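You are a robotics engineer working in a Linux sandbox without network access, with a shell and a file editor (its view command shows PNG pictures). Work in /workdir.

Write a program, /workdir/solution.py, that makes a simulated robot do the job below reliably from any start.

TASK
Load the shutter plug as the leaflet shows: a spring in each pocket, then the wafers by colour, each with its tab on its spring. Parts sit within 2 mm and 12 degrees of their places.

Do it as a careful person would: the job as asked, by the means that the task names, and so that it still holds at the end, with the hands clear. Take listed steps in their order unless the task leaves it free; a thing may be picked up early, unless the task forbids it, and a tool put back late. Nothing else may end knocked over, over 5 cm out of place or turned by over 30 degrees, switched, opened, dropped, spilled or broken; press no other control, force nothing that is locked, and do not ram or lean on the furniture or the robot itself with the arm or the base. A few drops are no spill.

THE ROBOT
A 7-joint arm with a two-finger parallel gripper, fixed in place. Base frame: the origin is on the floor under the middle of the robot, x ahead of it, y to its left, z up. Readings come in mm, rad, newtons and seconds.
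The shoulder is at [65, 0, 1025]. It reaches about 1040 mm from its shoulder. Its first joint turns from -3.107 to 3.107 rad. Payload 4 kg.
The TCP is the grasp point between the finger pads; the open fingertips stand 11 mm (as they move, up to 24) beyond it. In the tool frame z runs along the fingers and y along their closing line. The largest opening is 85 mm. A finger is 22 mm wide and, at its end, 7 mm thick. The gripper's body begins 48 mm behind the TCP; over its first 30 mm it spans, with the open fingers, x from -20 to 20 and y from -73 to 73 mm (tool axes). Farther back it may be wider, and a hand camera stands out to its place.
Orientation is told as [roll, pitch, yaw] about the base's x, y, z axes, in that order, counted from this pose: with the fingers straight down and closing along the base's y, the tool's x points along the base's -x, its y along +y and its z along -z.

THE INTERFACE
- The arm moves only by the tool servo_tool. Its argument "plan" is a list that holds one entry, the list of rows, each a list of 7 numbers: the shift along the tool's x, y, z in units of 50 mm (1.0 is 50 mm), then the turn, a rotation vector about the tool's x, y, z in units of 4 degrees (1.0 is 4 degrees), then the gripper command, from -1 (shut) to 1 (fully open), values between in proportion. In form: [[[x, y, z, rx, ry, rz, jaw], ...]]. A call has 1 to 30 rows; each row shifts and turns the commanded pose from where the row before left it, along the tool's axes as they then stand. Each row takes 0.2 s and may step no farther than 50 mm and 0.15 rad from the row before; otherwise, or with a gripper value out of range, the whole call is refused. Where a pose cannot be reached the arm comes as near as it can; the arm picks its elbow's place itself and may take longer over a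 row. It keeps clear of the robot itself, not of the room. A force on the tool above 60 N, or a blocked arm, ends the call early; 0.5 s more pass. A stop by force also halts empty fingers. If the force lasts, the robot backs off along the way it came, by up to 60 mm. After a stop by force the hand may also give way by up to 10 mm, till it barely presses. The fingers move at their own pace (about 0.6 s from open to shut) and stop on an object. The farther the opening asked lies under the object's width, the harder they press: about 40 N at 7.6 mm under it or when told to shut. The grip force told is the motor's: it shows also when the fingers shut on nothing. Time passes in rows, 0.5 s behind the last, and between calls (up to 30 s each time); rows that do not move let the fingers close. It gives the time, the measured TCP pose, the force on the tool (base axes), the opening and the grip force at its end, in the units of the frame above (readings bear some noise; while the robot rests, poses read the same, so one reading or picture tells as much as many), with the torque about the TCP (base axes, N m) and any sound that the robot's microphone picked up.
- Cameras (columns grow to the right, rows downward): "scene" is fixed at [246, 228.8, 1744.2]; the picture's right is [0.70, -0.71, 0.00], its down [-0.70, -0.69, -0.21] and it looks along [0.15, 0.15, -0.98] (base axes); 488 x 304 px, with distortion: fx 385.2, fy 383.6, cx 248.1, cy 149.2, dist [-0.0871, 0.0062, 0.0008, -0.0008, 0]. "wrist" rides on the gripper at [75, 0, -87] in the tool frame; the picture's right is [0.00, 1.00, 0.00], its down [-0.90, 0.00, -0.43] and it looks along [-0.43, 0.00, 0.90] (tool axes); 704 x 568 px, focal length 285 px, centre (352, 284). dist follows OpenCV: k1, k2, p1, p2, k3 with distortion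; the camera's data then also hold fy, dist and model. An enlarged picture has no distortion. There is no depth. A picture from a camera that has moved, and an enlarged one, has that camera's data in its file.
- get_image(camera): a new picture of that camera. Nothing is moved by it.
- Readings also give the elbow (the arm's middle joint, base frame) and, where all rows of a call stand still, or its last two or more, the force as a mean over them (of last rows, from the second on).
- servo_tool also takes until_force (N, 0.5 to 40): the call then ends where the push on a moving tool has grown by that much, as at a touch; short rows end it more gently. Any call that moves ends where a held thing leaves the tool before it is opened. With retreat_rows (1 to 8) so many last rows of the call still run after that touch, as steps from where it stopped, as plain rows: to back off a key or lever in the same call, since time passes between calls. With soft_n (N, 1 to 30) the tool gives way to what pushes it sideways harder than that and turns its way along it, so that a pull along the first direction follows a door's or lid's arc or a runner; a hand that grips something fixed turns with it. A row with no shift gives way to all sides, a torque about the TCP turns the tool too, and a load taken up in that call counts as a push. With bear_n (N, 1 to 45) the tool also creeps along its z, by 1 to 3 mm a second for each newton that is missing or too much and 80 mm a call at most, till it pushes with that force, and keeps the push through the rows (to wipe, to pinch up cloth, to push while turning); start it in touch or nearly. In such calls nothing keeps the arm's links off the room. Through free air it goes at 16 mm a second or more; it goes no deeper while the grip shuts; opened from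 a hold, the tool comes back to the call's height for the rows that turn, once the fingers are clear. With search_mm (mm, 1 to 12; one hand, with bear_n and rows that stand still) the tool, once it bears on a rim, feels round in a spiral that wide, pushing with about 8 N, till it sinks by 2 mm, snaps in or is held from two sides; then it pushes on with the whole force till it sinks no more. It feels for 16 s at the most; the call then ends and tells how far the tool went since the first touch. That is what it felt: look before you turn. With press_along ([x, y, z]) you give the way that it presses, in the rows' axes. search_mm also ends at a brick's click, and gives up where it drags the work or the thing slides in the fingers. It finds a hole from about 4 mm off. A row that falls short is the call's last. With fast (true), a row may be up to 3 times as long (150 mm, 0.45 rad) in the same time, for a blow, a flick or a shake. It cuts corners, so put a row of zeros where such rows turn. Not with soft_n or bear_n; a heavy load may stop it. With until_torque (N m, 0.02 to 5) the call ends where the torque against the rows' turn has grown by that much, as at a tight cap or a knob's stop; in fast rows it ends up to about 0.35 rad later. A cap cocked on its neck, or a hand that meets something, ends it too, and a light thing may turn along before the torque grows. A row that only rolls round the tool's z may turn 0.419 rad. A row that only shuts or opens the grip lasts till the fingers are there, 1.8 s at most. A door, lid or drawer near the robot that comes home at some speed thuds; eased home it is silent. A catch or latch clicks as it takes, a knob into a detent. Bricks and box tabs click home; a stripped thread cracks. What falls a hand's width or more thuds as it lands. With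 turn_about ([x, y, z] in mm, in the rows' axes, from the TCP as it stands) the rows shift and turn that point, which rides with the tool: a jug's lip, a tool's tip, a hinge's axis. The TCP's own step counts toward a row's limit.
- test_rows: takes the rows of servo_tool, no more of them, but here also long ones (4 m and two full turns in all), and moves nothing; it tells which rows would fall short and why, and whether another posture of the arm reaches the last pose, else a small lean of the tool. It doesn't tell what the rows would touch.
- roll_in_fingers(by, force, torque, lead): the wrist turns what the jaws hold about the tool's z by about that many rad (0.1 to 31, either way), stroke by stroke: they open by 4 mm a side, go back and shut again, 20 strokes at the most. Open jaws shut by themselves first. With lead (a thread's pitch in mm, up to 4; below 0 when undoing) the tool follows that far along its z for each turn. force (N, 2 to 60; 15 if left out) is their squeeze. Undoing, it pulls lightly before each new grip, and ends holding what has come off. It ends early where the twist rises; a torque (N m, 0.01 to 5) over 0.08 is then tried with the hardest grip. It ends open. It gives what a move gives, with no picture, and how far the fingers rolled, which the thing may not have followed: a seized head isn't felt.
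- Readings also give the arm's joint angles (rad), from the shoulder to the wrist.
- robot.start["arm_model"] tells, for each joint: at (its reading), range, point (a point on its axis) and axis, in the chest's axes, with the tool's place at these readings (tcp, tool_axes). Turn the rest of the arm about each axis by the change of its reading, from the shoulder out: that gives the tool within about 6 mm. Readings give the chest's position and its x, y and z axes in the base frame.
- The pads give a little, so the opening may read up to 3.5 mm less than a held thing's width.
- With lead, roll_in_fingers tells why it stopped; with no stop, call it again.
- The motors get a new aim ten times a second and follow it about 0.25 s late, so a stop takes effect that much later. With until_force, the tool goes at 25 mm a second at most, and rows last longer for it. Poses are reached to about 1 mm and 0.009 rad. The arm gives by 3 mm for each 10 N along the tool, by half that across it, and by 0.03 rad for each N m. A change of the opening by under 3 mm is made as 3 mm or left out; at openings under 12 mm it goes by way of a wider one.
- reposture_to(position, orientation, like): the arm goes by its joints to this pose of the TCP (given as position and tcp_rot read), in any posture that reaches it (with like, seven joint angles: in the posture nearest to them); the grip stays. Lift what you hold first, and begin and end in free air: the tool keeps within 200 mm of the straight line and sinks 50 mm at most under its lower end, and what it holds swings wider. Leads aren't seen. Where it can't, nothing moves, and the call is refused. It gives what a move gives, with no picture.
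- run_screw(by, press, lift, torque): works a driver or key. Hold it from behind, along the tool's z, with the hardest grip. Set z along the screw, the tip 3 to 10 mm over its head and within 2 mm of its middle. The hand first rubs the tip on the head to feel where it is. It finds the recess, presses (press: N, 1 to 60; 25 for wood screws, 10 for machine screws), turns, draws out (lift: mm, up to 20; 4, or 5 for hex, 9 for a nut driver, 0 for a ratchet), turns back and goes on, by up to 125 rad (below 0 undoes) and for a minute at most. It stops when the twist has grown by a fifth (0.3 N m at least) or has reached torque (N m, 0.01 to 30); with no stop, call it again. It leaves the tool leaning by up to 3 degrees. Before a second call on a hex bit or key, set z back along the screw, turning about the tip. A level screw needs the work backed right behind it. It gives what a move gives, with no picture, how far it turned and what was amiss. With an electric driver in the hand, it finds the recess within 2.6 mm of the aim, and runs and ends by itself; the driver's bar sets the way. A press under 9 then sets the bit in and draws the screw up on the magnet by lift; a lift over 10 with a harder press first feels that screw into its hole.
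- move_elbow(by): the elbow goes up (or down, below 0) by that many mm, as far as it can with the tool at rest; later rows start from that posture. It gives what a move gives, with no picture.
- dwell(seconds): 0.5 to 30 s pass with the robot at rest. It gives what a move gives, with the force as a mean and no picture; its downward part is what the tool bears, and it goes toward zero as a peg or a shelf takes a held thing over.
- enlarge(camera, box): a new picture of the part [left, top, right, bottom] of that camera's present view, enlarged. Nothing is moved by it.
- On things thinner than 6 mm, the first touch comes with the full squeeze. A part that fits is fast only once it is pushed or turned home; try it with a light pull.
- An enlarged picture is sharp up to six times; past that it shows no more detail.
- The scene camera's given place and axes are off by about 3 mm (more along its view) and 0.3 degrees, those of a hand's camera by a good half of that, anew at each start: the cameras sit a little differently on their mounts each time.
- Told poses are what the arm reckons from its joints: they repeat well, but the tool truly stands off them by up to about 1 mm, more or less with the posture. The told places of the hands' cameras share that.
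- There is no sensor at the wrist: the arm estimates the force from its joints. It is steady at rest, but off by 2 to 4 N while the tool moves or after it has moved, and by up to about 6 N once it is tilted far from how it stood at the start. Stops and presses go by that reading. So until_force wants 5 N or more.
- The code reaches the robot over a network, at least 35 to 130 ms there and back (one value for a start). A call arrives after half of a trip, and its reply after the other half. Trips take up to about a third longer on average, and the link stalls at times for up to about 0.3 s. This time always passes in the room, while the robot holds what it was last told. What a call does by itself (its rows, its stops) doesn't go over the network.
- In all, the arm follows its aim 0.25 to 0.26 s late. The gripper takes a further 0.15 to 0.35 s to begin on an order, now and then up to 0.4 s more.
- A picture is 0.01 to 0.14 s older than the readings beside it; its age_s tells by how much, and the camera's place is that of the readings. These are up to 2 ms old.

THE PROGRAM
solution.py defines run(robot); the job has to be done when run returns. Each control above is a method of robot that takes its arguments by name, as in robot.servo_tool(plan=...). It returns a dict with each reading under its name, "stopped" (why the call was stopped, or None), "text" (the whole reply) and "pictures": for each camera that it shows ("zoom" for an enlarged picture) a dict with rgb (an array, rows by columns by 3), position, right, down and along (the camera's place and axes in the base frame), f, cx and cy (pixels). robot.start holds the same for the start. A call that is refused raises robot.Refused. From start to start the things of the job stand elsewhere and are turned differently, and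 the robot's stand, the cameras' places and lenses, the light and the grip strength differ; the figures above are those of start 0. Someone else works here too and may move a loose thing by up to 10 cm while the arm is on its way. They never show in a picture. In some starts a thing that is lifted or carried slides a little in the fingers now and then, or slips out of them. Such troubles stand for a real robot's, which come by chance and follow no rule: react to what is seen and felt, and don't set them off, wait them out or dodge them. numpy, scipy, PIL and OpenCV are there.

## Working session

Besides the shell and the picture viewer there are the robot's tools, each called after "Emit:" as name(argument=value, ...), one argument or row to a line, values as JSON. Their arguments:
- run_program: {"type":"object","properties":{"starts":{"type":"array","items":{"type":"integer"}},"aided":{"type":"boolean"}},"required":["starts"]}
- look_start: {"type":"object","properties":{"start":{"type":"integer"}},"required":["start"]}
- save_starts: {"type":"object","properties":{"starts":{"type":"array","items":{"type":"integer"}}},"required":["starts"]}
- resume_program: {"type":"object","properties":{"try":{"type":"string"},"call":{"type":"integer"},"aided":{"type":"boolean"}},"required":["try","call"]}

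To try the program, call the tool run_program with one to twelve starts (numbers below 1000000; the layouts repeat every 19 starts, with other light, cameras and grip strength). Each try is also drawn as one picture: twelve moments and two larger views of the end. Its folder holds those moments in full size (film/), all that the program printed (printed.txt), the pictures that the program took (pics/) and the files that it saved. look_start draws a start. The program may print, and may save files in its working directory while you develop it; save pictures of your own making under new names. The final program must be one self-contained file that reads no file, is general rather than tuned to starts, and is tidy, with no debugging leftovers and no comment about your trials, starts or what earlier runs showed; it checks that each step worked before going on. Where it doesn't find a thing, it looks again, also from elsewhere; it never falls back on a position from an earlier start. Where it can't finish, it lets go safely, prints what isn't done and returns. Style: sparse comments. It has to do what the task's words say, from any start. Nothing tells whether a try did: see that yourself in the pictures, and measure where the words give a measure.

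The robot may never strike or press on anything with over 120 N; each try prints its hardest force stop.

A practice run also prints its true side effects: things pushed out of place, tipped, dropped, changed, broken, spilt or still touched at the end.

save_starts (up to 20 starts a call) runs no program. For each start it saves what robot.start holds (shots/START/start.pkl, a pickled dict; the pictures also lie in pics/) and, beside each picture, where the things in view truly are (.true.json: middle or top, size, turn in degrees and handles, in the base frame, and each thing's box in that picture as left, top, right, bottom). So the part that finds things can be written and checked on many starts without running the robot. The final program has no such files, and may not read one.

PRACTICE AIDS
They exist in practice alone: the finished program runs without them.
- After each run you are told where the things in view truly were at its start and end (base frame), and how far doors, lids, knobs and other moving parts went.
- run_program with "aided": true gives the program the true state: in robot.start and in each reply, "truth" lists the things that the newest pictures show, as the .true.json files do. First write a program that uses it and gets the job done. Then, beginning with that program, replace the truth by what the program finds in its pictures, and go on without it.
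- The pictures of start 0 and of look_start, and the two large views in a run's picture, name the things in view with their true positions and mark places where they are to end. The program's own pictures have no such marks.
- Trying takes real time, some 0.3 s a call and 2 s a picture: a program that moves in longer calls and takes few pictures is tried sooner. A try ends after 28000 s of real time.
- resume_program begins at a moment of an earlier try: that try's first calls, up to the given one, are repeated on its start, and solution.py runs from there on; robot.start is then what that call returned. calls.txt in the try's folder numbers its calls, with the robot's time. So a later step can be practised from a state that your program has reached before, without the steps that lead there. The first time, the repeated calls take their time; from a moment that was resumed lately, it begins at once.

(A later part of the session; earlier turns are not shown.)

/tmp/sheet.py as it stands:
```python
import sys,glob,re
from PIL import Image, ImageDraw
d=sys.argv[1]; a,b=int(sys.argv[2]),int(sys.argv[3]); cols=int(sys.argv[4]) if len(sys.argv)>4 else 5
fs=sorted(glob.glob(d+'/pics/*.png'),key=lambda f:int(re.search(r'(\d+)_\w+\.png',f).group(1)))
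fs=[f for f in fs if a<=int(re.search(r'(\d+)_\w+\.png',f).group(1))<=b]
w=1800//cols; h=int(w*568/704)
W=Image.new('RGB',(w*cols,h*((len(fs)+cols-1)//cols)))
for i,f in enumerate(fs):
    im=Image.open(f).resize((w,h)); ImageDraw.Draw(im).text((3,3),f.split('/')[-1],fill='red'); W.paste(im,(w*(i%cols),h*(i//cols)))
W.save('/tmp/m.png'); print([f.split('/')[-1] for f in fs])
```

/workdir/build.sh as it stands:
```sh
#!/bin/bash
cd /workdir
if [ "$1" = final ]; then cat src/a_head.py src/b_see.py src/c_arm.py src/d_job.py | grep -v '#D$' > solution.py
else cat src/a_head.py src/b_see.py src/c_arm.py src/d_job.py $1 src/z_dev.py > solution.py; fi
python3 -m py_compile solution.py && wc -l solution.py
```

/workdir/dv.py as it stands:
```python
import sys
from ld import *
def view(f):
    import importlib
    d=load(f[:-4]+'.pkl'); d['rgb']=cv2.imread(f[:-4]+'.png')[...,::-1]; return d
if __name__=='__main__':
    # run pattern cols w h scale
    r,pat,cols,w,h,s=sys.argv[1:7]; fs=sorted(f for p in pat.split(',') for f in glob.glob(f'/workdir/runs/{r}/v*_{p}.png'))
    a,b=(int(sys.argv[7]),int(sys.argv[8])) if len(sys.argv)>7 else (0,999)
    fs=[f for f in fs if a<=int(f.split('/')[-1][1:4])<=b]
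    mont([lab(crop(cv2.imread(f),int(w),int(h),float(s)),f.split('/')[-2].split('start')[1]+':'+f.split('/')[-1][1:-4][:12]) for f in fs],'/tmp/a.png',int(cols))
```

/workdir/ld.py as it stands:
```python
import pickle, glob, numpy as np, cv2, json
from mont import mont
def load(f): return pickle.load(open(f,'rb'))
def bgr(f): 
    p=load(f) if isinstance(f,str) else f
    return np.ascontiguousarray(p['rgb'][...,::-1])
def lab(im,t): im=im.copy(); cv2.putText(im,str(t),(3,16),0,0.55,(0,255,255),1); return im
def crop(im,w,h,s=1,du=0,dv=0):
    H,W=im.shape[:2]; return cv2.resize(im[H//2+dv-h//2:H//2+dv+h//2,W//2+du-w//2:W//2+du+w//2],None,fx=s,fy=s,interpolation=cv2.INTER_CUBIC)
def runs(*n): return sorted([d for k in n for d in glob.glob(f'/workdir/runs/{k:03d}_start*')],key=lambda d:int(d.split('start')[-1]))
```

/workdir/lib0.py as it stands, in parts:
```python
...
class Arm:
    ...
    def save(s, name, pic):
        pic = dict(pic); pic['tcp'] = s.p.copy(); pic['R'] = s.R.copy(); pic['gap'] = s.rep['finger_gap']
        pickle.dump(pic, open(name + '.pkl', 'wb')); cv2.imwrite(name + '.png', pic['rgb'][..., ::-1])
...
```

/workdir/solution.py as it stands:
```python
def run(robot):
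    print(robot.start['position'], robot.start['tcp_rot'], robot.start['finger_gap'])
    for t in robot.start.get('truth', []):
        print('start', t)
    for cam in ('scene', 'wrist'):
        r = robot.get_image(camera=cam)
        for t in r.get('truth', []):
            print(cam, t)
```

```bash
cd /workdir && ./build.sh final && cmp solution.py final_069.py && echo restored; head -5 runs/071_start2007/printed.txt | cut -c1-200; ls runs/071_start2007/pics; cat off.py; cat > /tmp/where.py <<'EOF'
import sys,glob,re,json
import numpy as np
from PIL import Image, ImageDraw
d=sys.argv[1]; a,b=int(sys.argv[2]),int(sys.argv[3]); P=np.array(eval(sys.argv[4]),float)
fs=sorted(glob.glob(d+'/pics/*.png'),key=lambda f:int(re.search(r'(\d+)_\w+\.png',f).group(1)))
fs=[f for f in fs if a<=int(re.search(r'(\d+)_\w+\.png',f).group(1))<=b]
tiles=[]
for f in fs:
    c=json.load(open(f[:-4]+'.json'))
    q=P-np.array(c['position']); z=q@np.array(c['along'])
    u=c['cx']+c['f']*(q@np.array(c['right']))/z; v=c['cy']+c['f']*(q@np.array(c['down']))/z
    im=Image.open(f)
    if z>0 and 0<u<im.width and 0<v<im.height:
        t=im.crop((int(u)-75,int(v)-75,int(u)+75,int(v)+75)).resize((300,300)); ImageDraw.Draw(t).text((3,3),f.split('/')[-1],fill='red'); tiles.append(t); print(f,round(u),round(v))
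W=Image.new('RGB',(1800,300*((len(tiles)+5)//6)))
for i,t in enumerate(tiles): W.paste(t,(300*(i%6),300*(i//6)))
W.save('/tmp/m.png')
EOF
python3 /tmp/where.py runs/070_start2007 850 1080 "[555,463,742]"
```

```text
1711 solution.py
restored
[581.6, 303.3, 841.1] [-0.001, -0.002, -0.782] 14.1
start {'name': 'wafer spring', 'centre': [543.0, 353.0, 778.0], 'size': [4.0, 4.0, 11.0], 'yaw': 150.0, 'tilt': 0, 'foot_top_z': [772.0, 784.0]}
start {'name': 'wafer spring', 'centre': [518.0, 355.0, 778.0], 'size': [4.0, 4.0, 11.0], 'yaw': -104.0, 'tilt': 1, 'foot_top_z': [772.0, 784.0]}
start {'name': 'wafer spring', 'centre': [524.0, 371.0, 778.0], 'size': [4.0, 4.0, 11.0], 'yaw': 147.0, 'tilt': 1, 'foot_top_z': [772.0, 784.0]}
start {'name': 'wafer spring', 'centre': [536.0, 337.0, 778.0], 'size': [4.0, 4.0, 11.0], 'yaw': 156.0, 'tilt': 0, 'foot_top_z': [772.0, 784.0]}
856_zoom.json
856_zoom.png
857_scene.json
857_scene.png
858_wrist.json
858_wrist.png
import glob, re, os, sys, numpy as np
def log(*a): pass
def tag(*a): pass
exec(''.join(open(f'/workdir/src/{n}.py').read() for n in ('a_head','b_see','c_arm','d_job')))
from ld import *
import dv
np.set_printoptions(suppress=True,precision=2,linewidth=200,legacy='1.25')
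def V(f):
    d=dv.view(f); v=View(d,d['at'],d['axes']); v.d=d; return v
def mid(v,z): return v.lift(v.at+v.ray([352,284]),z)
def nums(l): return [float(x) for x in re.findall(r'-?\d+\.?\d*(?:e-?\d+)?',l)]
def job_of(d):
    L=open(d+'/log.txt').read().split('\n')
    j=Job.__new__(Job); j.chance=np.random.default_rng(0); j.misses=0; j.spots=[]; j.awkward=[]; j.rack=None; j.open=list(range(6))
    k=[i for i,l in enumerate(L) if l.startswith('plug ') and nums(l)[-1]>.6][0]
    n=nums(L[k]); name=re.search(r'v\d+_\w+',L[k-1]).group()
    j.neutral=plug_grey(V(f'{d}/{name}.png'),np.array(n[:3]),n[3])
    f=[nums(l) for l in L if l.startswith('fit')][:2]; f=np.mean(f,0); j.plug,j.yaw=f[:3],f[3]; j.bench=j.plug[2]-36
    v=V(sorted(glob.glob(d+'/*_over.png'))[0]); flat=Map(v,j.place(0,0,-36),j.yaw,(420,260),1.5)
    j.wood=Wood(flat.rgb[flat.away(j.place(0,-60,0))<130],j.neutral); j.leaflet_room=room_map(flat,leaflet_area(flat,j.wood)); j.front=front_edge(flat)
    j.log=L; j.cradle=j.plug.copy(); j.seated=set()
    return j
def triples(d):
    fs=sorted(glob.glob(d+'/*_three.png'))
    return [fs[k:k+3] for k in range(0,len(fs)-2,3)]
runs/070_start2007/pics/881_zoom.png 481 410
runs/070_start2007/pics/955_zoom.png 388 338
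runs/070_start2007/pics/1010_zoom.png 285 264
runs/070_start2007/pics/1064_zoom.png 175 183
```

View /tmp/m.png

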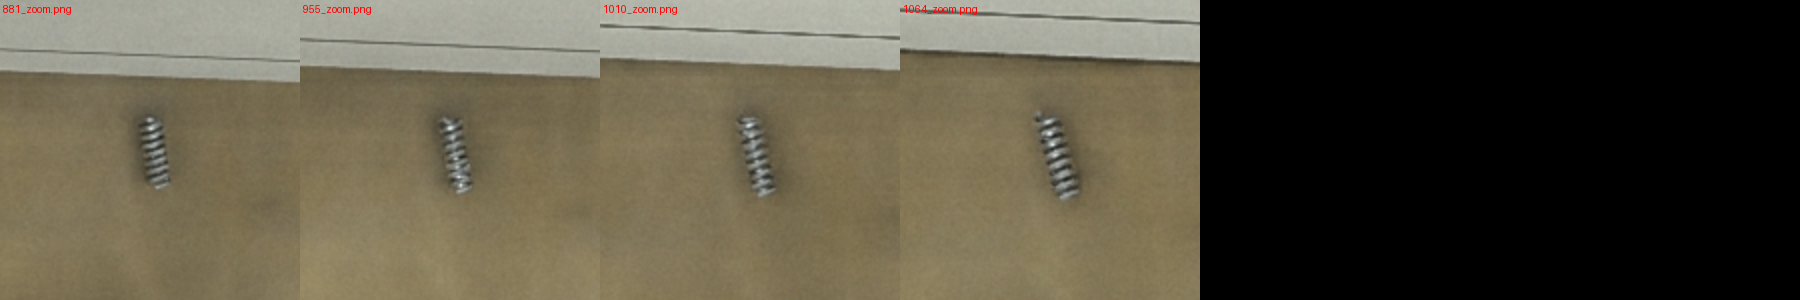

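```bash
cd /workdir && cat src/a_head.py src/c_arm.py
```

```text
"""Loads the shutter plug: six springs into the pockets, then six wafers by colour."""
from itertools import product

import cv2
import numpy as np
from scipy.ndimage import distance_transform_edt, gaussian_filter1d, map_coordinates
from scipy.optimize import least_squares
from scipy.spatial import cKDTree
from scipy.spatial.transform import Rotation as Rot

FLIP = np.diag([-1.0, 1.0, -1.0])
UP = np.array([0.0, 0.0, 1.0])
CAM_AT = np.array([75.1, 0.0, -87.9])
CAM_AXES = np.array([[0, 1, 0], [-0.9025, 0, -0.4307], [-0.4307, 0, 0.9025]]).T
TIP = 24.0


def rz(deg):
    return Rot.from_euler('z', deg, degrees=True).as_matrix()


def down(yaw, lean=0.0):
    return rz(yaw) @ FLIP @ Rot.from_euler('y', lean, degrees=True).as_matrix()


def wrap(deg):
    return (deg + 180) % 360 - 180


def unit(v):
    return v / np.linalg.norm(v, axis=-1, keepdims=True)


def blur(img, sigma):
    return cv2.GaussianBlur(img, (0, 0), sigma)


class View:
    """A picture with its camera's place."""

    def __init__(self, pic, at, axes):
        self.rgb = pic['rgb'].astype(np.float32)
        self.grey = self.rgb.mean(2)
        self.f = np.array([pic['f'], pic.get('fy', pic['f'])])
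        self.c = np.array([pic['cx'], pic['cy']]) - 0.5
        self.at, self.axes = np.asarray(at, float), axes

    def px(self, points):
        q = (np.asarray(points) - self.at) @ self.axes
        return self.c + self.f * q[..., :2] / np.maximum(q[..., 2:], 1e-3)

    def ray(self, uv):
        return self.axes @ np.append((np.asarray(uv) - self.c) / self.f, 1.0)

    def lift(self, point, z):
        """The point at height z on the line of sight through the given one."""
        return self.at + (point - self.at) * (z - self.at[2]) / (point[2] - self.at[2])

    def sample(self, points, img=None):
        uv = self.px(points).astype(np.float32)
        return cv2.remap(self.rgb if img is None else img, uv[..., 0], uv[..., 1], cv2.INTER_LINEAR,
                         borderMode=cv2.BORDER_REPLICATE)

    def inside(self, points, margin=0):
        uv = self.px(points)
        return ((uv >= margin) & (uv < np.array(self.grey.shape[::-1]) - 1 - margin)).all(-1)


def edge_offsets(img, uv, normal, span):
    """Where brightness rises most steeply along each normal, and how steeply."""
    t = np.arange(-span, span + 0.01, 0.5)
    line = uv[:, None] + normal[:, None] * t[None, :, None]
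    side = normal[:, None, ::-1] * [-1, 1]
    profile = np.mean([map_coordinates(img, (line + k * side).T[::-1], order=1, mode='nearest').T
                       for k in (-2, -1, 0, 1, 2)], axis=0)
    rise = gaussian_filter1d(profile, 2, axis=1, order=1, mode='nearest') * 2
    k, i = np.clip(rise.argmax(1), 1, len(t) - 2), np.arange(len(uv))
    a, b, c = rise[i, k - 1], rise[i, k], rise[i, k + 1]
    return t[k] + 0.5 * np.clip(0.5 * (a - c) / np.minimum(a - 2 * b + c, -1e-9), -1, 1), b


def fit_edges(view, model, x, reach, stiff=0.0, light=None):
    """Fits model(x) -> (edge points, steps toward their bright side); x[:3] is a shift.

    Returns x and the share of the points that lie on an edge.
    """
    img = np.log((view.grey if light is None else light) + 12)

    def shown(x):
        points, steps = model(x)
        uv = view.px(points)
        return uv, unit(view.px(points + 0.02 * steps) - uv)

    x = np.array(x, float)
    if reach:
        gy, gx = (np.clip(g, -0.04, 0.04) for g in np.gradient(blur(img, 2.5)))
        uv, normal = shown(x)
        shifts = np.mgrid[-reach:reach + 1:3, -reach:reach + 1:3].reshape(2, -1).T
        u, v = np.clip(uv.round().astype(int) + shifts[:, None], 0, np.array(img.shape[::-1]) - 1).T
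        best = shifts[(gx[v, u].T @ normal[:, 0] + gy[v, u].T @ normal[:, 1]).argmax()]
        depth = (model(x)[0].mean(0) - view.at) @ view.axes[:, 2]
        x[:3] += view.axes[:, :2] @ (best / view.f) * depth
    start = x.copy()
    for span in (9, 5, 3):
        uv, normal = shown(x)
        off, rise = edge_offsets(img, uv, normal, span)
        seen = (rise > 0.015) & view.inside(model(x)[0], 3)
        if seen.sum() < 12:
            return x, 0.0
        goal = uv + normal * off[:, None]
        misfit = lambda x: ((view.px(model(x)[0]) - goal) * normal).sum(1)[seen]
        x = least_squares(lambda x: np.append(misfit(x), stiff * (x - start)), x, loss='cauchy', f_scale=0.7).x
    return x, float((abs(misfit(x)) < 1.2).sum() / len(seen))


def find_mount(pic):
    """The hand camera's true place in the tool frame, from the side faces of the shut fingers."""
    rows = []
    for s in (-1, 1):
        rows += [(s * 5.7, z, -s, 0) for z in np.arange(-11, 6, 0.5)]
        rows += [(s * 5.7, z, s, 0) for z in np.arange(14, 20, 0.5)]
        rows += [(s * y, -13.35, 0, 1) for y in np.arange(1.6, 5.3, 0.2)]
        rows += [(s * y, 20.7, 0, 1) for y in np.arange(0.02, 0.5, 0.025)]
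    rows = np.array(rows)
    points, steps = np.insert(rows[:, :2], 0, 11, axis=1), np.insert(rows[:, 2:], 0, 0, axis=1)
    model = lambda x: (points * [1, 1 + x[3] / 5.7, 1] + x[:3], steps)
    view = View(pic, CAM_AT, CAM_AXES)
    x, share = max((fit_edges(view, model, [-d / 2, 0, d, 0], 90) for d in range(-6, 7, 3)), key=lambda fit: fit[1])
    return CAM_AT - x[:3], share


PITCH, PLUG_R, POCKET_Y, AXIS_HEIGHT, SPRING_TOP = 6.5, 11.0, 7.8, 36.0, 10.2


def side_of(slot):
    return 1 if slot % 2 == 0 else -1


def slot_edges(slots, pockets):
    """Rims of these slots and pockets in the plug's frame: x from the blue end, y to the first pocket."""
    rows = []
    for slot in slots:
        x, s = (slot - 2.5) * PITCH, side_of(slot)
        for y in np.arange(-5.5, 5.3, 0.5):
            rows.append((x - s * 1.3, s * y, -s, 0))
            if abs(y) > 3.9:
                rows.append((x + s * 1.3, s * y, s, 0))
        rows += [(x + d, -s * 6.05, 0, -s) for d in (-0.7, -0.35, 0, 0.35, 0.7)]
    for slot in pockets:
        x, s = (slot - 2.5) * PITCH, side_of(slot)
        for a in np.radians(np.arange(-130, 131, 10)):
            rows.append((x + 2.3 * np.sin(a), s * (POCKET_Y + 2.3 * np.cos(a)), np.sin(a), s * np.cos(a)))
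    x, y, nx, ny = np.array(rows).T
    z = np.sqrt(PLUG_R ** 2 - y ** 2)
    return np.stack([x, y, z], 1), np.stack([nx, ny, -ny * y / z], 1)


def fit_plug(view, centre, yaw, reach, slots=range(6), pockets=range(6), stiff=0.0):
    points, steps = slot_edges(slots, pockets)
    facing = (unit(points * [0, 1, 1]) * unit((view.at - centre) @ rz(yaw))).sum(1) > 0.3
    points, steps = points[facing], steps[facing]
    x, share = fit_edges(view, lambda x: (points @ rz(x[3]).T + x[:3], steps @ rz(x[3]).T), [*centre, yaw], reach,
                         stiff * np.array([0, 0, 1, 1]))
    return x[:3], x[3], share


SHOULDER, HAND, REACH = np.array([65.0, 0, 1025]), 309.5, 722.0
NEAREST, READY = 275.0, [380, 300, 1040]


def azimuth(point):
    return bearing(point - [60, 0, 0])


def bearing(direction):
    return np.degrees(np.arctan2(direction[1], direction[0]))


def stretch(p, R):
    """How far the wrist is from the shoulder, with the tool at this pose."""
    return np.linalg.norm(p - HAND * R[:, 2] - SHOULDER)


def within_reach(p, R, reach=REACH):
    """The place p, drawn in toward the robot as far as the arm needs."""
    wrist = p - HAND * R[:, 2] - SHOULDER
    excess = np.hypot(*wrist[:2]) - np.sqrt(reach ** 2 - wrist[2] ** 2)
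    return p - max(excess, 0) * unit(wrist * [1, 1, 0])


def jaw_for(gap):
    return gap / 42.5 - 1


class Missed(Exception):
    """A step did not work; it may be tried again."""


class Arm:
    """Moves the tool, keeps track of the commanded pose and takes pictures."""

    def __init__(self, robot):
        self.robot, self.mount, self.jaw = robot, CAM_AT, 1.0
        self.read(robot.start, sync=True)
        self.wide = robot.get_image(camera='wrist')['pictures']['wrist']

    def read(self, reply, sync=False):
        self.reply, self.gap = reply, reply['finger_gap']
        self.p = np.array(reply['position'], float)
        self.R = Rot.from_euler('xyz', reply['tcp_rot']).as_matrix() @ FLIP
        if sync or reply['stopped']:
            self.aim_p, self.aim_R = self.p.copy(), self.R.copy()

    def at(self, offset):
        return self.p + self.R @ np.asarray(offset, float)

    def yaw(self):
        return np.degrees(np.arctan2(-self.aim_R[0, 1], self.aim_R[1, 1]))

    def row(self, shift=(0, 0, 0), turn=(0, 0, 0)):
        shift, turn = np.round(shift, 1), np.round(turn, 1)
        self.aim_p = self.aim_p + self.aim_R @ shift
        self.aim_R = self.aim_R @ Rot.from_rotvec(turn, degrees=True).as_matrix()
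        return [float(v) for v in (*(shift / 50), *(turn / 4), self.jaw)]

    def send(self, rows, hold=2):
        rows = rows + [self.row()] * hold
        for k in range(0, len(rows), 30):
            self.read(self.robot.servo_tool(plan=[rows[k:k + 30]]))
            if self.reply['stopped']:
                raise Missed(self.reply['stopped'])

    def path(self, p, yaw=None, lean=0.0):
        p0, R0 = self.aim_p, self.aim_R
        turn, tilt = 0.0, np.zeros(3)
        if yaw is not None:
            # Turn the way round that keeps the last joint in its range.
            wrist = np.degrees(self.reply['joint angles'][6]) - 180 + azimuth(p0)
            now = wrist + wrap(self.yaw() - wrist)
            turn = azimuth(p) - 180 + wrap(yaw - azimuth(p) + 180) - now
            tilt = Rot.from_matrix(R0.T @ down(now, lean)).as_rotvec(degrees=True)
        count = int(np.ceil(max(1, np.linalg.norm(p - p0) / 45, np.hypot(turn, np.linalg.norm(tilt)) / 8)))
        rows = []
        for f in np.arange(1, count + 1) / count:
            R = rz(turn * f) @ R0 @ Rot.from_rotvec(tilt * f, degrees=True).as_matrix()
            rows.append(self.row(self.aim_R.T @ (p0 + (p - p0) * f - self.aim_p),
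                                 Rot.from_matrix(self.aim_R.T @ R).as_rotvec(degrees=True)))
        return rows

    def go(self, p, yaw=None, lean=0.0, over=None):
        """Moves through free air: straight, or up, across at no less than the height over, and down."""
        p, rows = np.asarray(p, float), []
        if over is not None:
            top = max(over, min(p[2], over + 170))
            if top - self.aim_p[2] > 2:
                rows += self.path(within_reach(np.append(self.aim_p[:2], top), self.aim_R)) + [self.row()]
            if top - p[2] > 2:
                above = within_reach(np.append(p[:2], top), down(yaw, lean))
                self.send(rows + self.path(above, yaw, lean))
                rows = []
                if self.astray():
                    self.send([], 5)
                if self.astray():
                    log('astray above', self.p, self.aim_p, self.reply['joint angles'], self.reply['contact_force'])  #D
                    self.read(self.reply, sync=True)
                    self.go(above, yaw, lean)
                yaw = None
        for _ in range(3):
            self.send(rows + self.path(p, yaw, lean), 2)
            rows = []
            if self.astray():
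                self.send([], 5)
            pressing = np.linalg.norm(self.reply['contact_force']) > 10
            if self.astray(): log('astray', self.p, self.aim_p, self.reply['joint angles'], self.reply['contact_force'])  #D
            if self.astray(4 if pressing else 12):
                if pressing:
                    self.send(self.path(self.p))
                self.read(self.reply, sync=True)
                raise Missed('the arm did not get there')
            off = self.R.T @ (self.p - self.aim_p)
            twist = Rot.from_matrix(self.aim_R.T @ self.R).as_rotvec()
            self.aim_p = self.aim_p + self.R @ (off - off.clip(-0.5, 0.5))
            self.aim_R = self.aim_R @ Rot.from_rotvec(twist - twist.clip(-0.0045, 0.0045)).as_matrix()
            if np.linalg.norm(self.p - p) < 1.6:
                break
        if np.linalg.norm(self.p - p) > 4:
            raise Missed('the arm did not get there')

    def astray(self, slack=4):
        twist = Rot.from_matrix(self.aim_R.T @ self.R).magnitude()
        return np.linalg.norm(self.p - self.aim_p) > slack or twist > 0.03

    def shift(self, x, y, z, step=3, hold=2):
        """A slow move by whole millimetres along the tool's axes; gives how far it fell short."""
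        before, way = self.p, np.array([x, y, z], float)
        count = int(np.ceil(abs(way).max() / step))
        marks = np.round(way * np.arange(count + 1)[:, None] / count)
        self.send([self.row(d) for d in np.diff(marks, axis=0)], hold)
        return way - self.R.T @ (self.p - before)

    def align(self, offset, goal):
        """Brings a point of the tool to the goal, level with it to a tenth of a millimetre.

        The motors take whole millimetres, so the rest is made by a short rise with the tool tilted.
        """
        before = self.p
        self.send([self.row((0.5, 0.5, 0.5))], 3)
        rows = [self.row(np.where(self.R.T @ (self.p - before) > 0.5, 0.2, -0.2))]
        for _ in range(3):
            miss = self.R.T @ (goal - self.at(offset))
            if not rows and abs(miss[:2]).max() < 0.25 and abs(miss[2]) < 0.75:
                break
            whole = np.round(miss)
            tilt = np.round(2 * np.degrees((miss - whole)[:2] / 10)) / 2
            turn = np.array([tilt[1], -tilt[0], 0])
            rows += [self.row((0, 0, -4)), self.row(turn=turn), self.row((0, 0, -10)), self.row(turn=-turn),
                     self.row(whole * [1, 1, 0]), self.row((0, 0, 10)), self.row((0, 0, 4 + whole[2]))]
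            self.send(rows, 3)
            rows = []
        self.aim_p = self.p.copy()

    def lower(self, *steps):
        """Goes on along the fingers step by step; False as soon as something holds the tool up."""
        short = 0.0
        for step in steps:
            short += self.shift(0, 0, step)[2]
            log('lower', step, round(short, 1), self.p, self.reply['contact_force'])  #D
            if short > 1.3:
                return False
        return True

    def touch(self, step, most, needed=True):
        """Goes on by equal steps, most mm at most, till something holds the tool up; it stays in light touch."""
        short, length = 0.0, np.linalg.norm(step)
        for _ in range(int(most / length)):
            short += self.shift(*step) @ step / length
            log('touch', round(short, 1), self.p, self.reply['contact_force'])  #D
            if short > 1.2:
                return self.send([self.row(-np.round(np.multiply(step, (short - 1.2) / length)))])
        if needed:
            raise Missed('nothing was touched')

    def touch_floor(self, step, offset, floor, slack=3):
        """Brings a point of the tool down on a floor of about known height; a touch that comes early is tried again."""
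        self.touch(step, 12)
        if self.at(offset)[2] > floor + 1.2:
            self.touch(step, 12)
        if self.at(offset)[2] > floor + slack:
            raise Missed('something is in the way of the fingers')

    def stroke(self, way):
        """Draws what the tool bears on that far along the tool's x, lifts off and comes back."""
        self.shift(way, 0, 0, 1)
        self.shift(0, 0, -7, 4)
        self.shift(-way, 0, 0)

    def rise(self, z):
        """Goes up toward this height, as far as the arm can."""
        self.send(self.path(within_reach(np.append(self.aim_p[:2], max(self.p[2], z)), self.aim_R, REACH + 10)), 4)
        self.read(self.reply, sync=self.astray())

    def unwind(self):
        """Brings the elbow back up if it has swung to the side."""
        if abs(self.reply['joint angles'][2]) > 0.7:
            self.rise(READY[2])
            if self.p[2] < READY[2] - 150:
                raise Missed('the arm does not rise')
            try:
                self.read(self.robot.reposture_to(position=READY, orientation=[0, 0, -1.57],
                                                  like=[0.75, 0.3, 0, 1.5, 0, 1.35, 0.8]), sync=True)
            except self.robot.Refused:
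                pass

    def grip(self, gap):
        self.jaw = jaw_for(gap)
        self.send([], 6)

    def pinch(self, width):
        """Shuts the fingers in steps, from about this width on, till they squeeze lightly; False if they never do."""
        for gap in np.arange(max(width - 3.5, 7), 6.5, -3.5):
            self.grip(gap)
            if self.gap > gap + 1.2:
                return self.gap < width + 2
        return False

    def look(self, point=None, width=118):
        """A picture from the hand camera; with a point, enlarged round it."""
        if point is None:
            pic = self.robot.get_image(camera='wrist')['pictures']['wrist']
        else:
            pic = self.zoom(self.R.T @ (point - self.p), width)
        return View(pic, self.at(self.mount), self.R @ CAM_AXES)

    def zoom(self, offset, width):
        size = np.array(self.wide['rgb'].shape[1::-1])
        box = np.round(width * size / size[0])
        corner = np.clip(np.round(View(self.wide, self.mount, CAM_AXES).px(offset) - box / 2), 0, size - box)
        reply = self.robot.enlarge(camera='wrist', box=[int(v) for v in (*corner, *(corner + box))])
        return reply['pictures']['zoom']
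```

```bash
cd /workdir && grep -n "^def \|^class " src/b_see.py; sed -n '/^def leaflet_area/,/^def find_rack/p' src/b_see.py | head -150; cat dv.py | head -40
```

```text
3:class Map:
36:def warmth(rgb):
40:def peaks(score, least, apart, most=40):
52:def turned(shape, deg, half, res):
60:def best_turn(img, shape, angles, half, res, allowed=None):
71:def contrast(inner, outer):
77:def cradle_spots(pic, bench):
86:def blue_spots(view, bench, near):
95:def slid_by(view, plug, yaw):
102:def slot_pattern(x, y):
110:def plug_grey(view, plug, yaw):
114:def rough_plug(view, ring):
125:class Wood:
162:def wire(flat, wood):
167:def glints(flat, wood):
171:def patches(flat, wood):
176:def spots_in(view, bench, wood, sign, apart):
185:def ring_at(view, near, reach):
198:def coil_at(view, near, reach, wood, ignore=()):
209:def spring_at(view, floor, reach, wood):
219:def height_of(view, point, other_view, other_point):
225:def pocket_shine(view, top):
234:def pocket_states(view, plug, yaw, slots):
246:def room_map(flat, things):
255:def leaflet_area(flat, wood):
265:def front_edge(flat):
274:def rack_shape(x, y):
279:def find_rack(view, near, wood):
291:def metal_of(rgb, neutral):
299:def wafer_from_above(view, near, yaw):
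329:def wafer_from_side(view, top, R, reach):
338:def slot_states(view, plug, yaw, neutral):
353:def wafer_ends(view, plug, yaw):
365:def wafer_surface():
385:class Outlines:
def leaflet_area(flat, wood):
    """The part of a map that the standing leaflet covers."""
    paper = wood.paper(flat).astype(np.uint8)
    area = np.zeros_like(paper)
    paper[flat.points[..., :2] @ unit(flat.centre[:2]) < np.linalg.norm(flat.centre[:2])] = 0
    if paper.any():
        cv2.fillConvexPoly(area, cv2.convexHull(cv2.findNonZero(paper)), 1)
    return area > 0


def front_edge(flat):
    """The y, in the map's axes, at which the bench ends toward the robot."""
    rows = np.percentile(flat.grey[:int(flat.mid[1])], 70, axis=1)
    return (gaussian_filter1d(rows, 1.5, order=1).argmax() - flat.mid[1]) * flat.res


RACK_HEIGHT, RACK_PITCH, WAFER_TOP = 19.0, 28.0, 34.0


def rack_shape(x, y):
    ends = contrast((abs(abs(x) - 76) < 10) & (abs(y) < 18), (abs(abs(x) - 81) < 15) & (abs(y) < 28))
    return (ends + contrast((abs(x) < 86) & (abs(y) < 18), (abs(x) < 96) & (abs(y) < 28))) / 2


def find_rack(view, near, wood):
import sys
from ld import *
def view(f):
    import importlib
    d=load(f[:-4]+'.pkl'); d['rgb']=cv2.imread(f[:-4]+'.png')[...,::-1]; return d
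if __name__=='__main__':
    # run pattern cols w h scale
    r,pat,cols,w,h,s=sys.argv[1:7]; fs=sorted(f for p in pat.split(',') for f in glob.glob(f'/workdir/runs/{r}/v*_{p}.png'))
    a,b=(int(sys.argv[7]),int(sys.argv[8])) if len(sys.argv)>7 else (0,999)
    fs=[f for f in fs if a<=int(f.split('/')[-1][1:4])<=b]
    mont([lab(crop(cv2.imread(f),int(w),int(h),float(s)),f.split('/')[-2].split('start')[1]+':'+f.split('/')[-1][1:-4][:12]) for f in fs],'/tmp/a.png',int(cols))
```

View /workdir/runs/071_start2007/film.png

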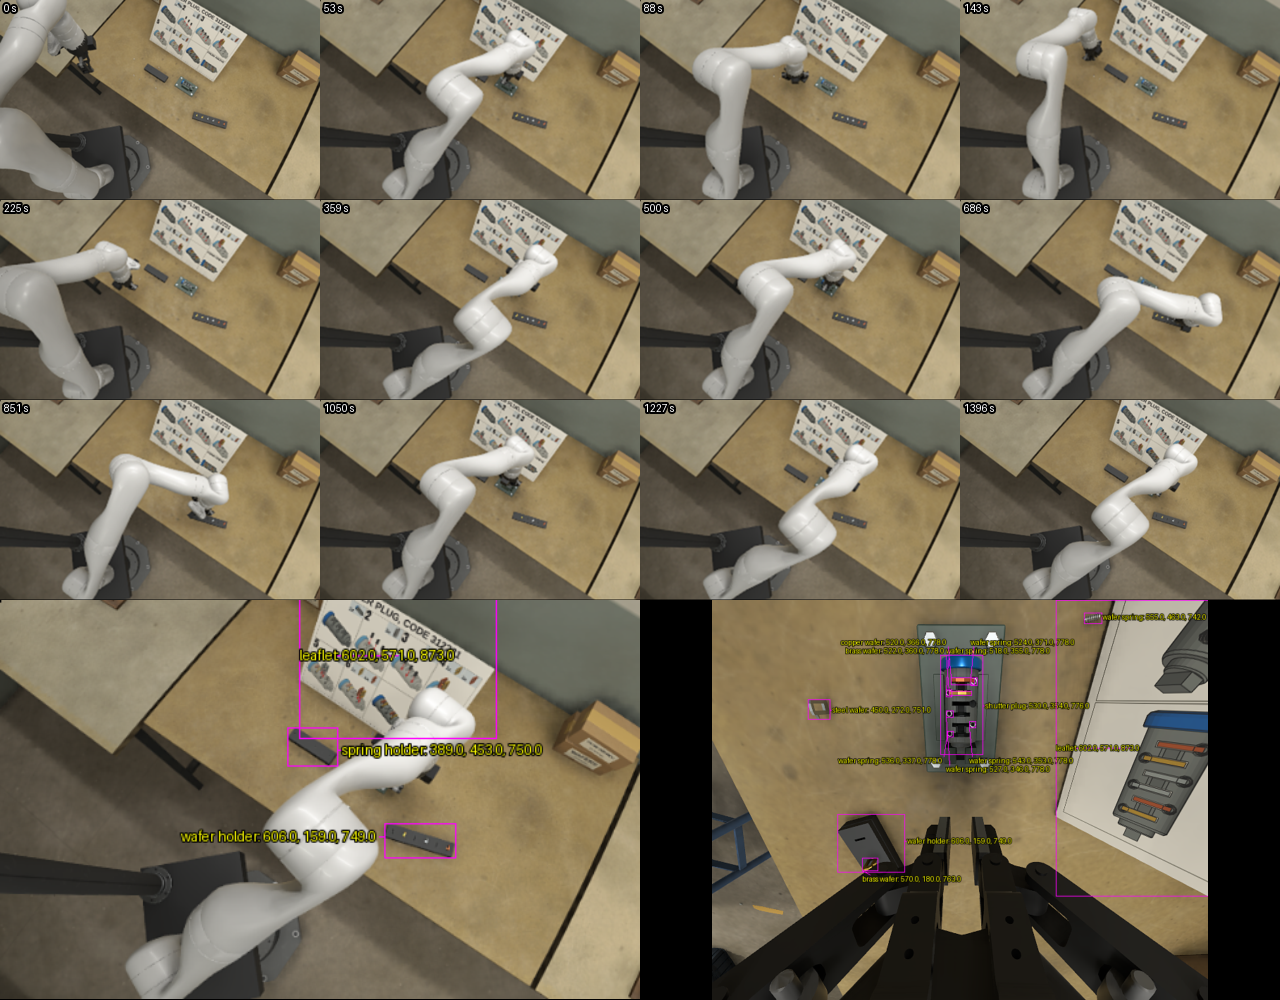

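```bash
cd /workdir && sed -n 1,60p src/b_see.py; sed -n 122,262p src/b_see.py; ls runs/070_start2007/pics | grep png | sort -n | head -14 | tr '\n' ' '; cat runs/070_start2007/pics/881_zoom.json
```

```text
class Map:
    """A picture laid flat on the level plane through centre; its axes are turned by yaw."""

    def __init__(self, view, centre, yaw, half, res):
        self.centre, self.axes, self.res = np.array(centre, float), rz(yaw)[:, :2], res
        self.mid = np.round(np.broadcast_to(half, 2) / res)
        cols, rows = np.meshgrid(np.arange(2 * self.mid[0] + 1), np.arange(2 * self.mid[1] + 1))
        self.points = self.place(np.stack([cols, rows], -1))
        shrink = res * view.f[0] / np.linalg.norm(self.centre - view.at)
        self.rgb = view.sample(self.points, blur(view.rgb, 0.4 * shrink) if shrink > 1.3 else None)
        self.grey = self.rgb.mean(2)
        self.seen = view.inside(self.points)

    def place(self, cell):
        return self.centre + (np.asarray(cell) - self.mid) * self.res @ self.axes.T

    def away(self, point):
        return np.linalg.norm((self.points - point)[..., :2], axis=-1)

    def disc(self, width):
        return cv2.getStructuringElement(cv2.MORPH_ELLIPSE, (int(width / self.res) | 1,) * 2)

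    def wider_than(self, mask, width):
        return cv2.morphologyEx(mask.astype(np.uint8), cv2.MORPH_OPEN, self.disc(width)) > 0

    def closed(self, mask, width):
        return cv2.morphologyEx(mask.astype(np.uint8), cv2.MORPH_CLOSE, self.disc(width)) > 0

    def broad(self, mask, width):
        """The parts of a mask that are wider than this, with their fringes."""
        return cv2.dilate(self.wider_than(mask, width).astype(np.uint8), self.disc(width / 2)) > 0


def warmth(rgb):
    return np.log((rgb[..., 0] + 4) / (rgb[..., 2] + 4))


def peaks(score, least, apart, most=40):
    """Local maxima as (score, [column, row]), the best first."""
    score, found = score.copy(), []
    while len(found) < most:
        _, top, _, cell = cv2.minMaxLoc(score)
        if top < least:
            break
        found.append((top, np.array(cell, float)))
        cv2.circle(score, cell, int(apart), -1e9, -1)
    return found


def turned(shape, deg, half, res):
    """A square template of shape(x, y), turned by deg."""
    t = np.arange(-round(half / res), round(half / res) + 1) * res
    x, y = np.meshgrid(t, t)
    c, s = np.cos(np.radians(deg)), np.sin(np.radians(deg))
    return shape(c * x + s * y, c * y - s * x).astype(np.float32)


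def best_turn(img, shape, angles, half, res, allowed=None):
    return centre - 9 * UP, yaw


class Wood:
    """Tells the bench top from the things on it by its colour."""

    def __init__(self, rgb, neutral):
        self.neutral, warm = neutral, warmth(rgb)
        wood = warm > np.percentile(warm, 70) - 0.2
        self.warm, self.grey = np.median(warm[wood]), np.median(rgb.mean(-1)[wood])

    def level(self, flat):
        """The bench's brightness in this picture."""
        wood = (abs(warmth(flat.rgb) - self.warm) < 0.15) & (flat.grey > 0.5 * self.grey) & flat.seen
        return np.median(flat.grey[wood]) if wood.mean() > 0.03 else self.grey

    def other(self, flat):
        rgb = blur(flat.rgb, 0.8)
        return ((warmth(rgb) < self.warm - 0.27) | (rgb.mean(2) < 0.4 * self.level(flat))) & flat.seen

    def dark(self, flat):
        return self.other(flat) & (flat.grey < 0.85 * self.level(flat))

    def metal(self, flat):
        """From 0 to 1, how much each cell looks like copper, brass or lit steel."""
        rgb, level = blur(flat.rgb, 0.7), self.level(flat)
        grey, warm = rgb.mean(2), warmth(rgb) - self.warm
        around = np.maximum(cv2.medianBlur(grey.astype(np.uint8), int(32 / flat.res) | 1), level)
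        green = np.log((rgb[..., 1] + 4) / (rgb[..., 0] + 4) * self.neutral[0] / self.neutral[1])
        lit = np.maximum((grey / level - 0.8) / 0.2, np.where(flat.broad(warm < -0.2, 9), 0.35, 1))
        steel = np.minimum.reduce([(-warm - 0.1) / 0.2, lit, (0.1 - green) / 0.04])
        steel *= ~flat.broad((warm < -0.2) & (lit > 0.35), 9)
        bright = np.minimum((grey / around - 1.13) / 0.14, (0.2 - green) / 0.04)
        return np.maximum.reduce([(warm - 0.2) / 0.15, steel, bright]).clip(0, 1).astype(np.float32) * flat.seen

    def paper(self, flat):
        paper = (warmth(flat.rgb) < self.warm - 0.2) & (flat.grey > 1.15 * self.level(flat)) & flat.seen
        return flat.wider_than(paper, 13)


def wire(flat, wood):
    """How much each cell stands out as fine bright wire."""
    return cv2.morphologyEx(blur(flat.rgb[..., 2], 0.6), cv2.MORPH_TOPHAT, flat.disc(1.7)) / wood.grey


def glints(flat, wood):
    return blur(wire(flat, wood), 1.3 / flat.res) / 0.04


def patches(flat, wood):
    metal = wood.metal(flat) > 0.7
    return blur(np.float32(metal & ~flat.broad(metal, 7.5)), 3.5 / flat.res) / 0.12


def spots_in(view, bench, wood, sign, apart):
    """Places on the bench, away from the leaflet, where the sign of a part reaches 1."""
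    middle = view.lift(view.at + view.ray(np.array(view.grey.shape[::-1]) / 2), bench + 8)
    flat = Map(view, middle, 0, 0.68 * (view.at[2] - bench) * 704 / view.f[0], 0.33)
    score, paper = sign(flat, wood) * view.inside(flat.points, 8), wood.paper(flat)
    spots = [flat.place(cell) for _, cell in peaks(score, 1, apart / flat.res, 25)]
    return [spot for spot in spots if paper[(flat.away(spot) < 35) & flat.seen].mean() < 0.08]


def ring_at(view, near, reach):
    """Centre of the coil seen end-on at the height of near, and how clearly it shows."""
    flat = Map(view, near, 0, reach + 4, 0.08)
    img = np.log(blur(flat.rgb[..., 2], 0.8) + 12)
    shape = lambda x, y: contrast(abs(np.hypot(x, y) - 1.8) < 0.27, abs(np.hypot(x, y) - 1.8) < 0.85)
    _, cell, _ = best_turn(img, shape, [0], 2.8, flat.res, flat.away(near) < reach)
    a = np.radians(np.arange(0, 360, 10))
    band = lambda *radii: np.mean([map_coordinates(img, cell[::-1, None] + r / flat.res * np.array(
        [np.sin(a), np.cos(a)]), order=1) for r in radii], axis=0)
    rise = band(1.65, 1.8, 1.95) - (band(0.9, 1.1) + band(2.4, 2.6)) / 2
    return flat.place(cell), np.percentile(rise, 25)


def coil_at(view, near, reach, wood, ignore=()):
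    """Centre and yaw of a spring that lies on its side, and how clearly it shows."""
    flat = Map(view, near, 0, reach + 9, 0.15)
    fine = wire(flat, wood).clip(0, 0.2)
    for point in ignore:
        fine[flat.away(view.lift(point, near[2])) < 2.8] = 0
    shape = lambda x, y: contrast((abs(x) < 5.5) & (abs(y) < 2.1), (abs(x) < 7.5) & (abs(y) < 4.1))
    score, cell, yaw = best_turn(fine, shape, range(0, 180, 3), 8.6, flat.res, flat.away(near) < reach)
    return flat.place(cell), yaw, score


def spring_at(view, floor, reach, wood):
    """(middle of its top, None) of a standing spring, (middle, yaw) of a lying one, or None."""
    top, clear = ring_at(view, floor + SPRING_TOP * UP, reach)
    middle, yaw, score = coil_at(view, floor + 2 * UP, reach, wood)
    log('ring', top, round(clear, 2), 'coil', middle, yaw, round(score, 3))  #D
    if clear > 0.3:
        return top, None
    return (middle, yaw) if score > 0.06 else None


def height_of(view, point, other_view, other_point):
    """The height at which two lines of sight pass each other."""
    rays = np.array([point - view.at, other_view.at - other_point]).T
    return (view.at + rays[:, 0] * np.linalg.lstsq(rays, other_view.at - view.at, rcond=None)[0][0])[2]


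def pocket_shine(view, top):
    """How bright a ring in a pocket's mouth is beside the plug round it."""
    flat = Map(view, top, 0, 8, 0.1)
    img = np.log(flat.grey + 12)
    a = np.radians(np.arange(0, 360, 10))
    cells = np.mgrid[-8:9, -8:9].reshape(2, -1, 1) + flat.mid[0] + 1.8 / flat.res * np.array([[np.sin(a)], [np.cos(a)]])
    return np.percentile(map_coordinates(img, cells, order=1), 25, axis=1).max() - np.median(img)


def pocket_states(view, plug, yaw, slots):
    """By slot, how its pocket is: 'empty', 'filled', or 'perched' for a spring that has not sunk in."""
    tops = [plug + rz(yaw) @ [(slot - 2.5) * PITCH, side_of(slot) * POCKET_Y, 7.5] for slot in slots]
    rings = [ring_at(view, top, 3) for top in tops]
    offsets = np.reshape([ring - top for (ring, _), top in zip(rings, tops)], (-1, 3))
    seen = np.array([clear > 0.17 for _, clear in rings])
    shift = np.median(offsets[seen], axis=0) if seen.sum() > 2 else np.zeros(3)
    log('pockets', np.array([pocket_shine(view, top + shift) for top in tops]), np.array([r[1] for r in rings]), np.linalg.norm(offsets - shift, axis=1))  #D
    return {slot: 'empty' if pocket_shine(view, top + shift) < -0.32 else 'filled' if np.linalg.norm(off - shift) < 1.3
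            else 'perched' for slot, top, off in zip(slots, tops, offsets)}


def room_map(flat, things):
    """Gives the distance of points from the nearest thing in a map; below 0 inside one."""
    room = flat.res * (distance_transform_edt(~things) - distance_transform_edt(things))
    if not things.any():
        room[:] = 99
    cell = lambda points: ((points - flat.centre) @ flat.axes / flat.res + flat.mid)[..., ::-1].T
    return lambda points: map_coordinates(room, cell(np.atleast_2d(points)), order=1, mode='nearest')


def leaflet_area(flat, wood):
    """The part of a map that the standing leaflet covers."""
    paper = wood.paper(flat).astype(np.uint8)
    area = np.zeros_like(paper)
    paper[flat.points[..., :2] @ unit(flat.centre[:2]) < np.linalg.norm(flat.centre[:2])] = 0
    if paper.any():
        cv2.fillConvexPoly(area, cv2.convexHull(cv2.findNonZero(paper)), 1)
    return area > 0
000_scene.png 000_wrist.png 001_wrist.png 002_scene.png 004_zoom.png 008_wrist.png 009_zoom.png 013_zoom.png 015_zoom.png 018_wrist.png 020_zoom.png 023_zoom.png 025_zoom.png 040_zoom.png {"position": [550.3, 516.1, 989.5], "right": [0.7088, -0.7054, 0.0008], "down": [-0.6371, -0.6397, 0.4301], "along": [-0.303, -0.3054, -0.9028], "f": 759.0, "cx": 352.0, "cy": 650.7, "age_s": 0.088}
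```

```bash
cd /workdir && sed -n 555,650p runs/070_start2007/calls.txt | awk '{printf "%s:%s:%s  ", $1,$2,substr($4,1,3)} END {print ""}'; python3 /tmp/sheet.py runs/070_start2007 600 740 4
```

```text
555:989.4:ser  556:991.4:ser  557:993.4:ser  558:996.0:ser  559:1004.0:rep  560:1006.2:ser  561:1006.3:enl  562:1007.9:ser  563:1008.0:enl  564:1009.9:ser  565:1010.0:enl  566:1016.8:ser  567:1018.0:ser  568:1019.4:ser  569:1022.2:ser  570:1023.8:ser  571:1025.2:ser  572:1027.4:ser  573:1029.0:ser  574:1035.2:ser  575:1036.4:ser  576:1036.5:enl  577:1037.9:ser  578:1040.7:ser  579:1043.3:ser  580:1045.9:ser  581:1047.2:ser  582:1048.3:ser  583:1049.5:ser  584:1050.8:ser  585:1052.0:ser  586:1053.4:ser  587:1054.8:ser  588:1056.0:ser  589:1057.8:ser  590:1059.2:ser  591:1062.0:ser  592:1064.6:ser  593:1065.8:ser  594:1067.0:ser  595:1068.2:ser  596:1069.4:ser  597:1070.6:ser  598:1072.7:ser  599:1074.9:ser  600:1076.1:ser  601:1077.9:ser  602:1079.3:ser  603:1082.1:ser  604:1084.7:ser  605:1087.3:ser  606:1088.5:ser  607:1089.7:ser  608:1090.9:ser  609:1092.1:ser  610:1093.3:ser  611:1094.5:ser  612:1096.7:ser  613:1098.5:ser  614:1100.7:ser  615:1101.9:ser  616:1103.1:ser  617:1104.3:ser  618:1105.5:ser  619:1106.7:ser  620:1107.9:ser  621:1109.5:ser  622:1110.9:ser  623:1112.1:ser  624:1113.3:ser  625:1114.5:ser  626:1116.1:ser  627:1117.5:ser  628:1118.7:ser  629:1119.9:ser  630:1121.1:ser  631:1122.3:ser  632:1123.9:ser  633:1125.3:ser  634:1126.5:ser  635:1127.9:ser  636:1130.5:ser  637:1130.6:get  638:1133.0:ser  639:1135.0:ser  640:1136.4:ser  641:1139.2:ser  642:1141.8:ser  643:1143.0:ser  644:1144.2:ser  645:1145.4:ser  646:1146.6:ser  647:1147.8:ser  648:1149.0:ser  649:1150.2:ser  650:1151.4:ser  
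['618_zoom.png', '620_zoom.png', '622_zoom.png', '633_zoom.png', '696_wrist.png', '730_zoom.png', '732_zoom.png', '734_wrist.png']
```

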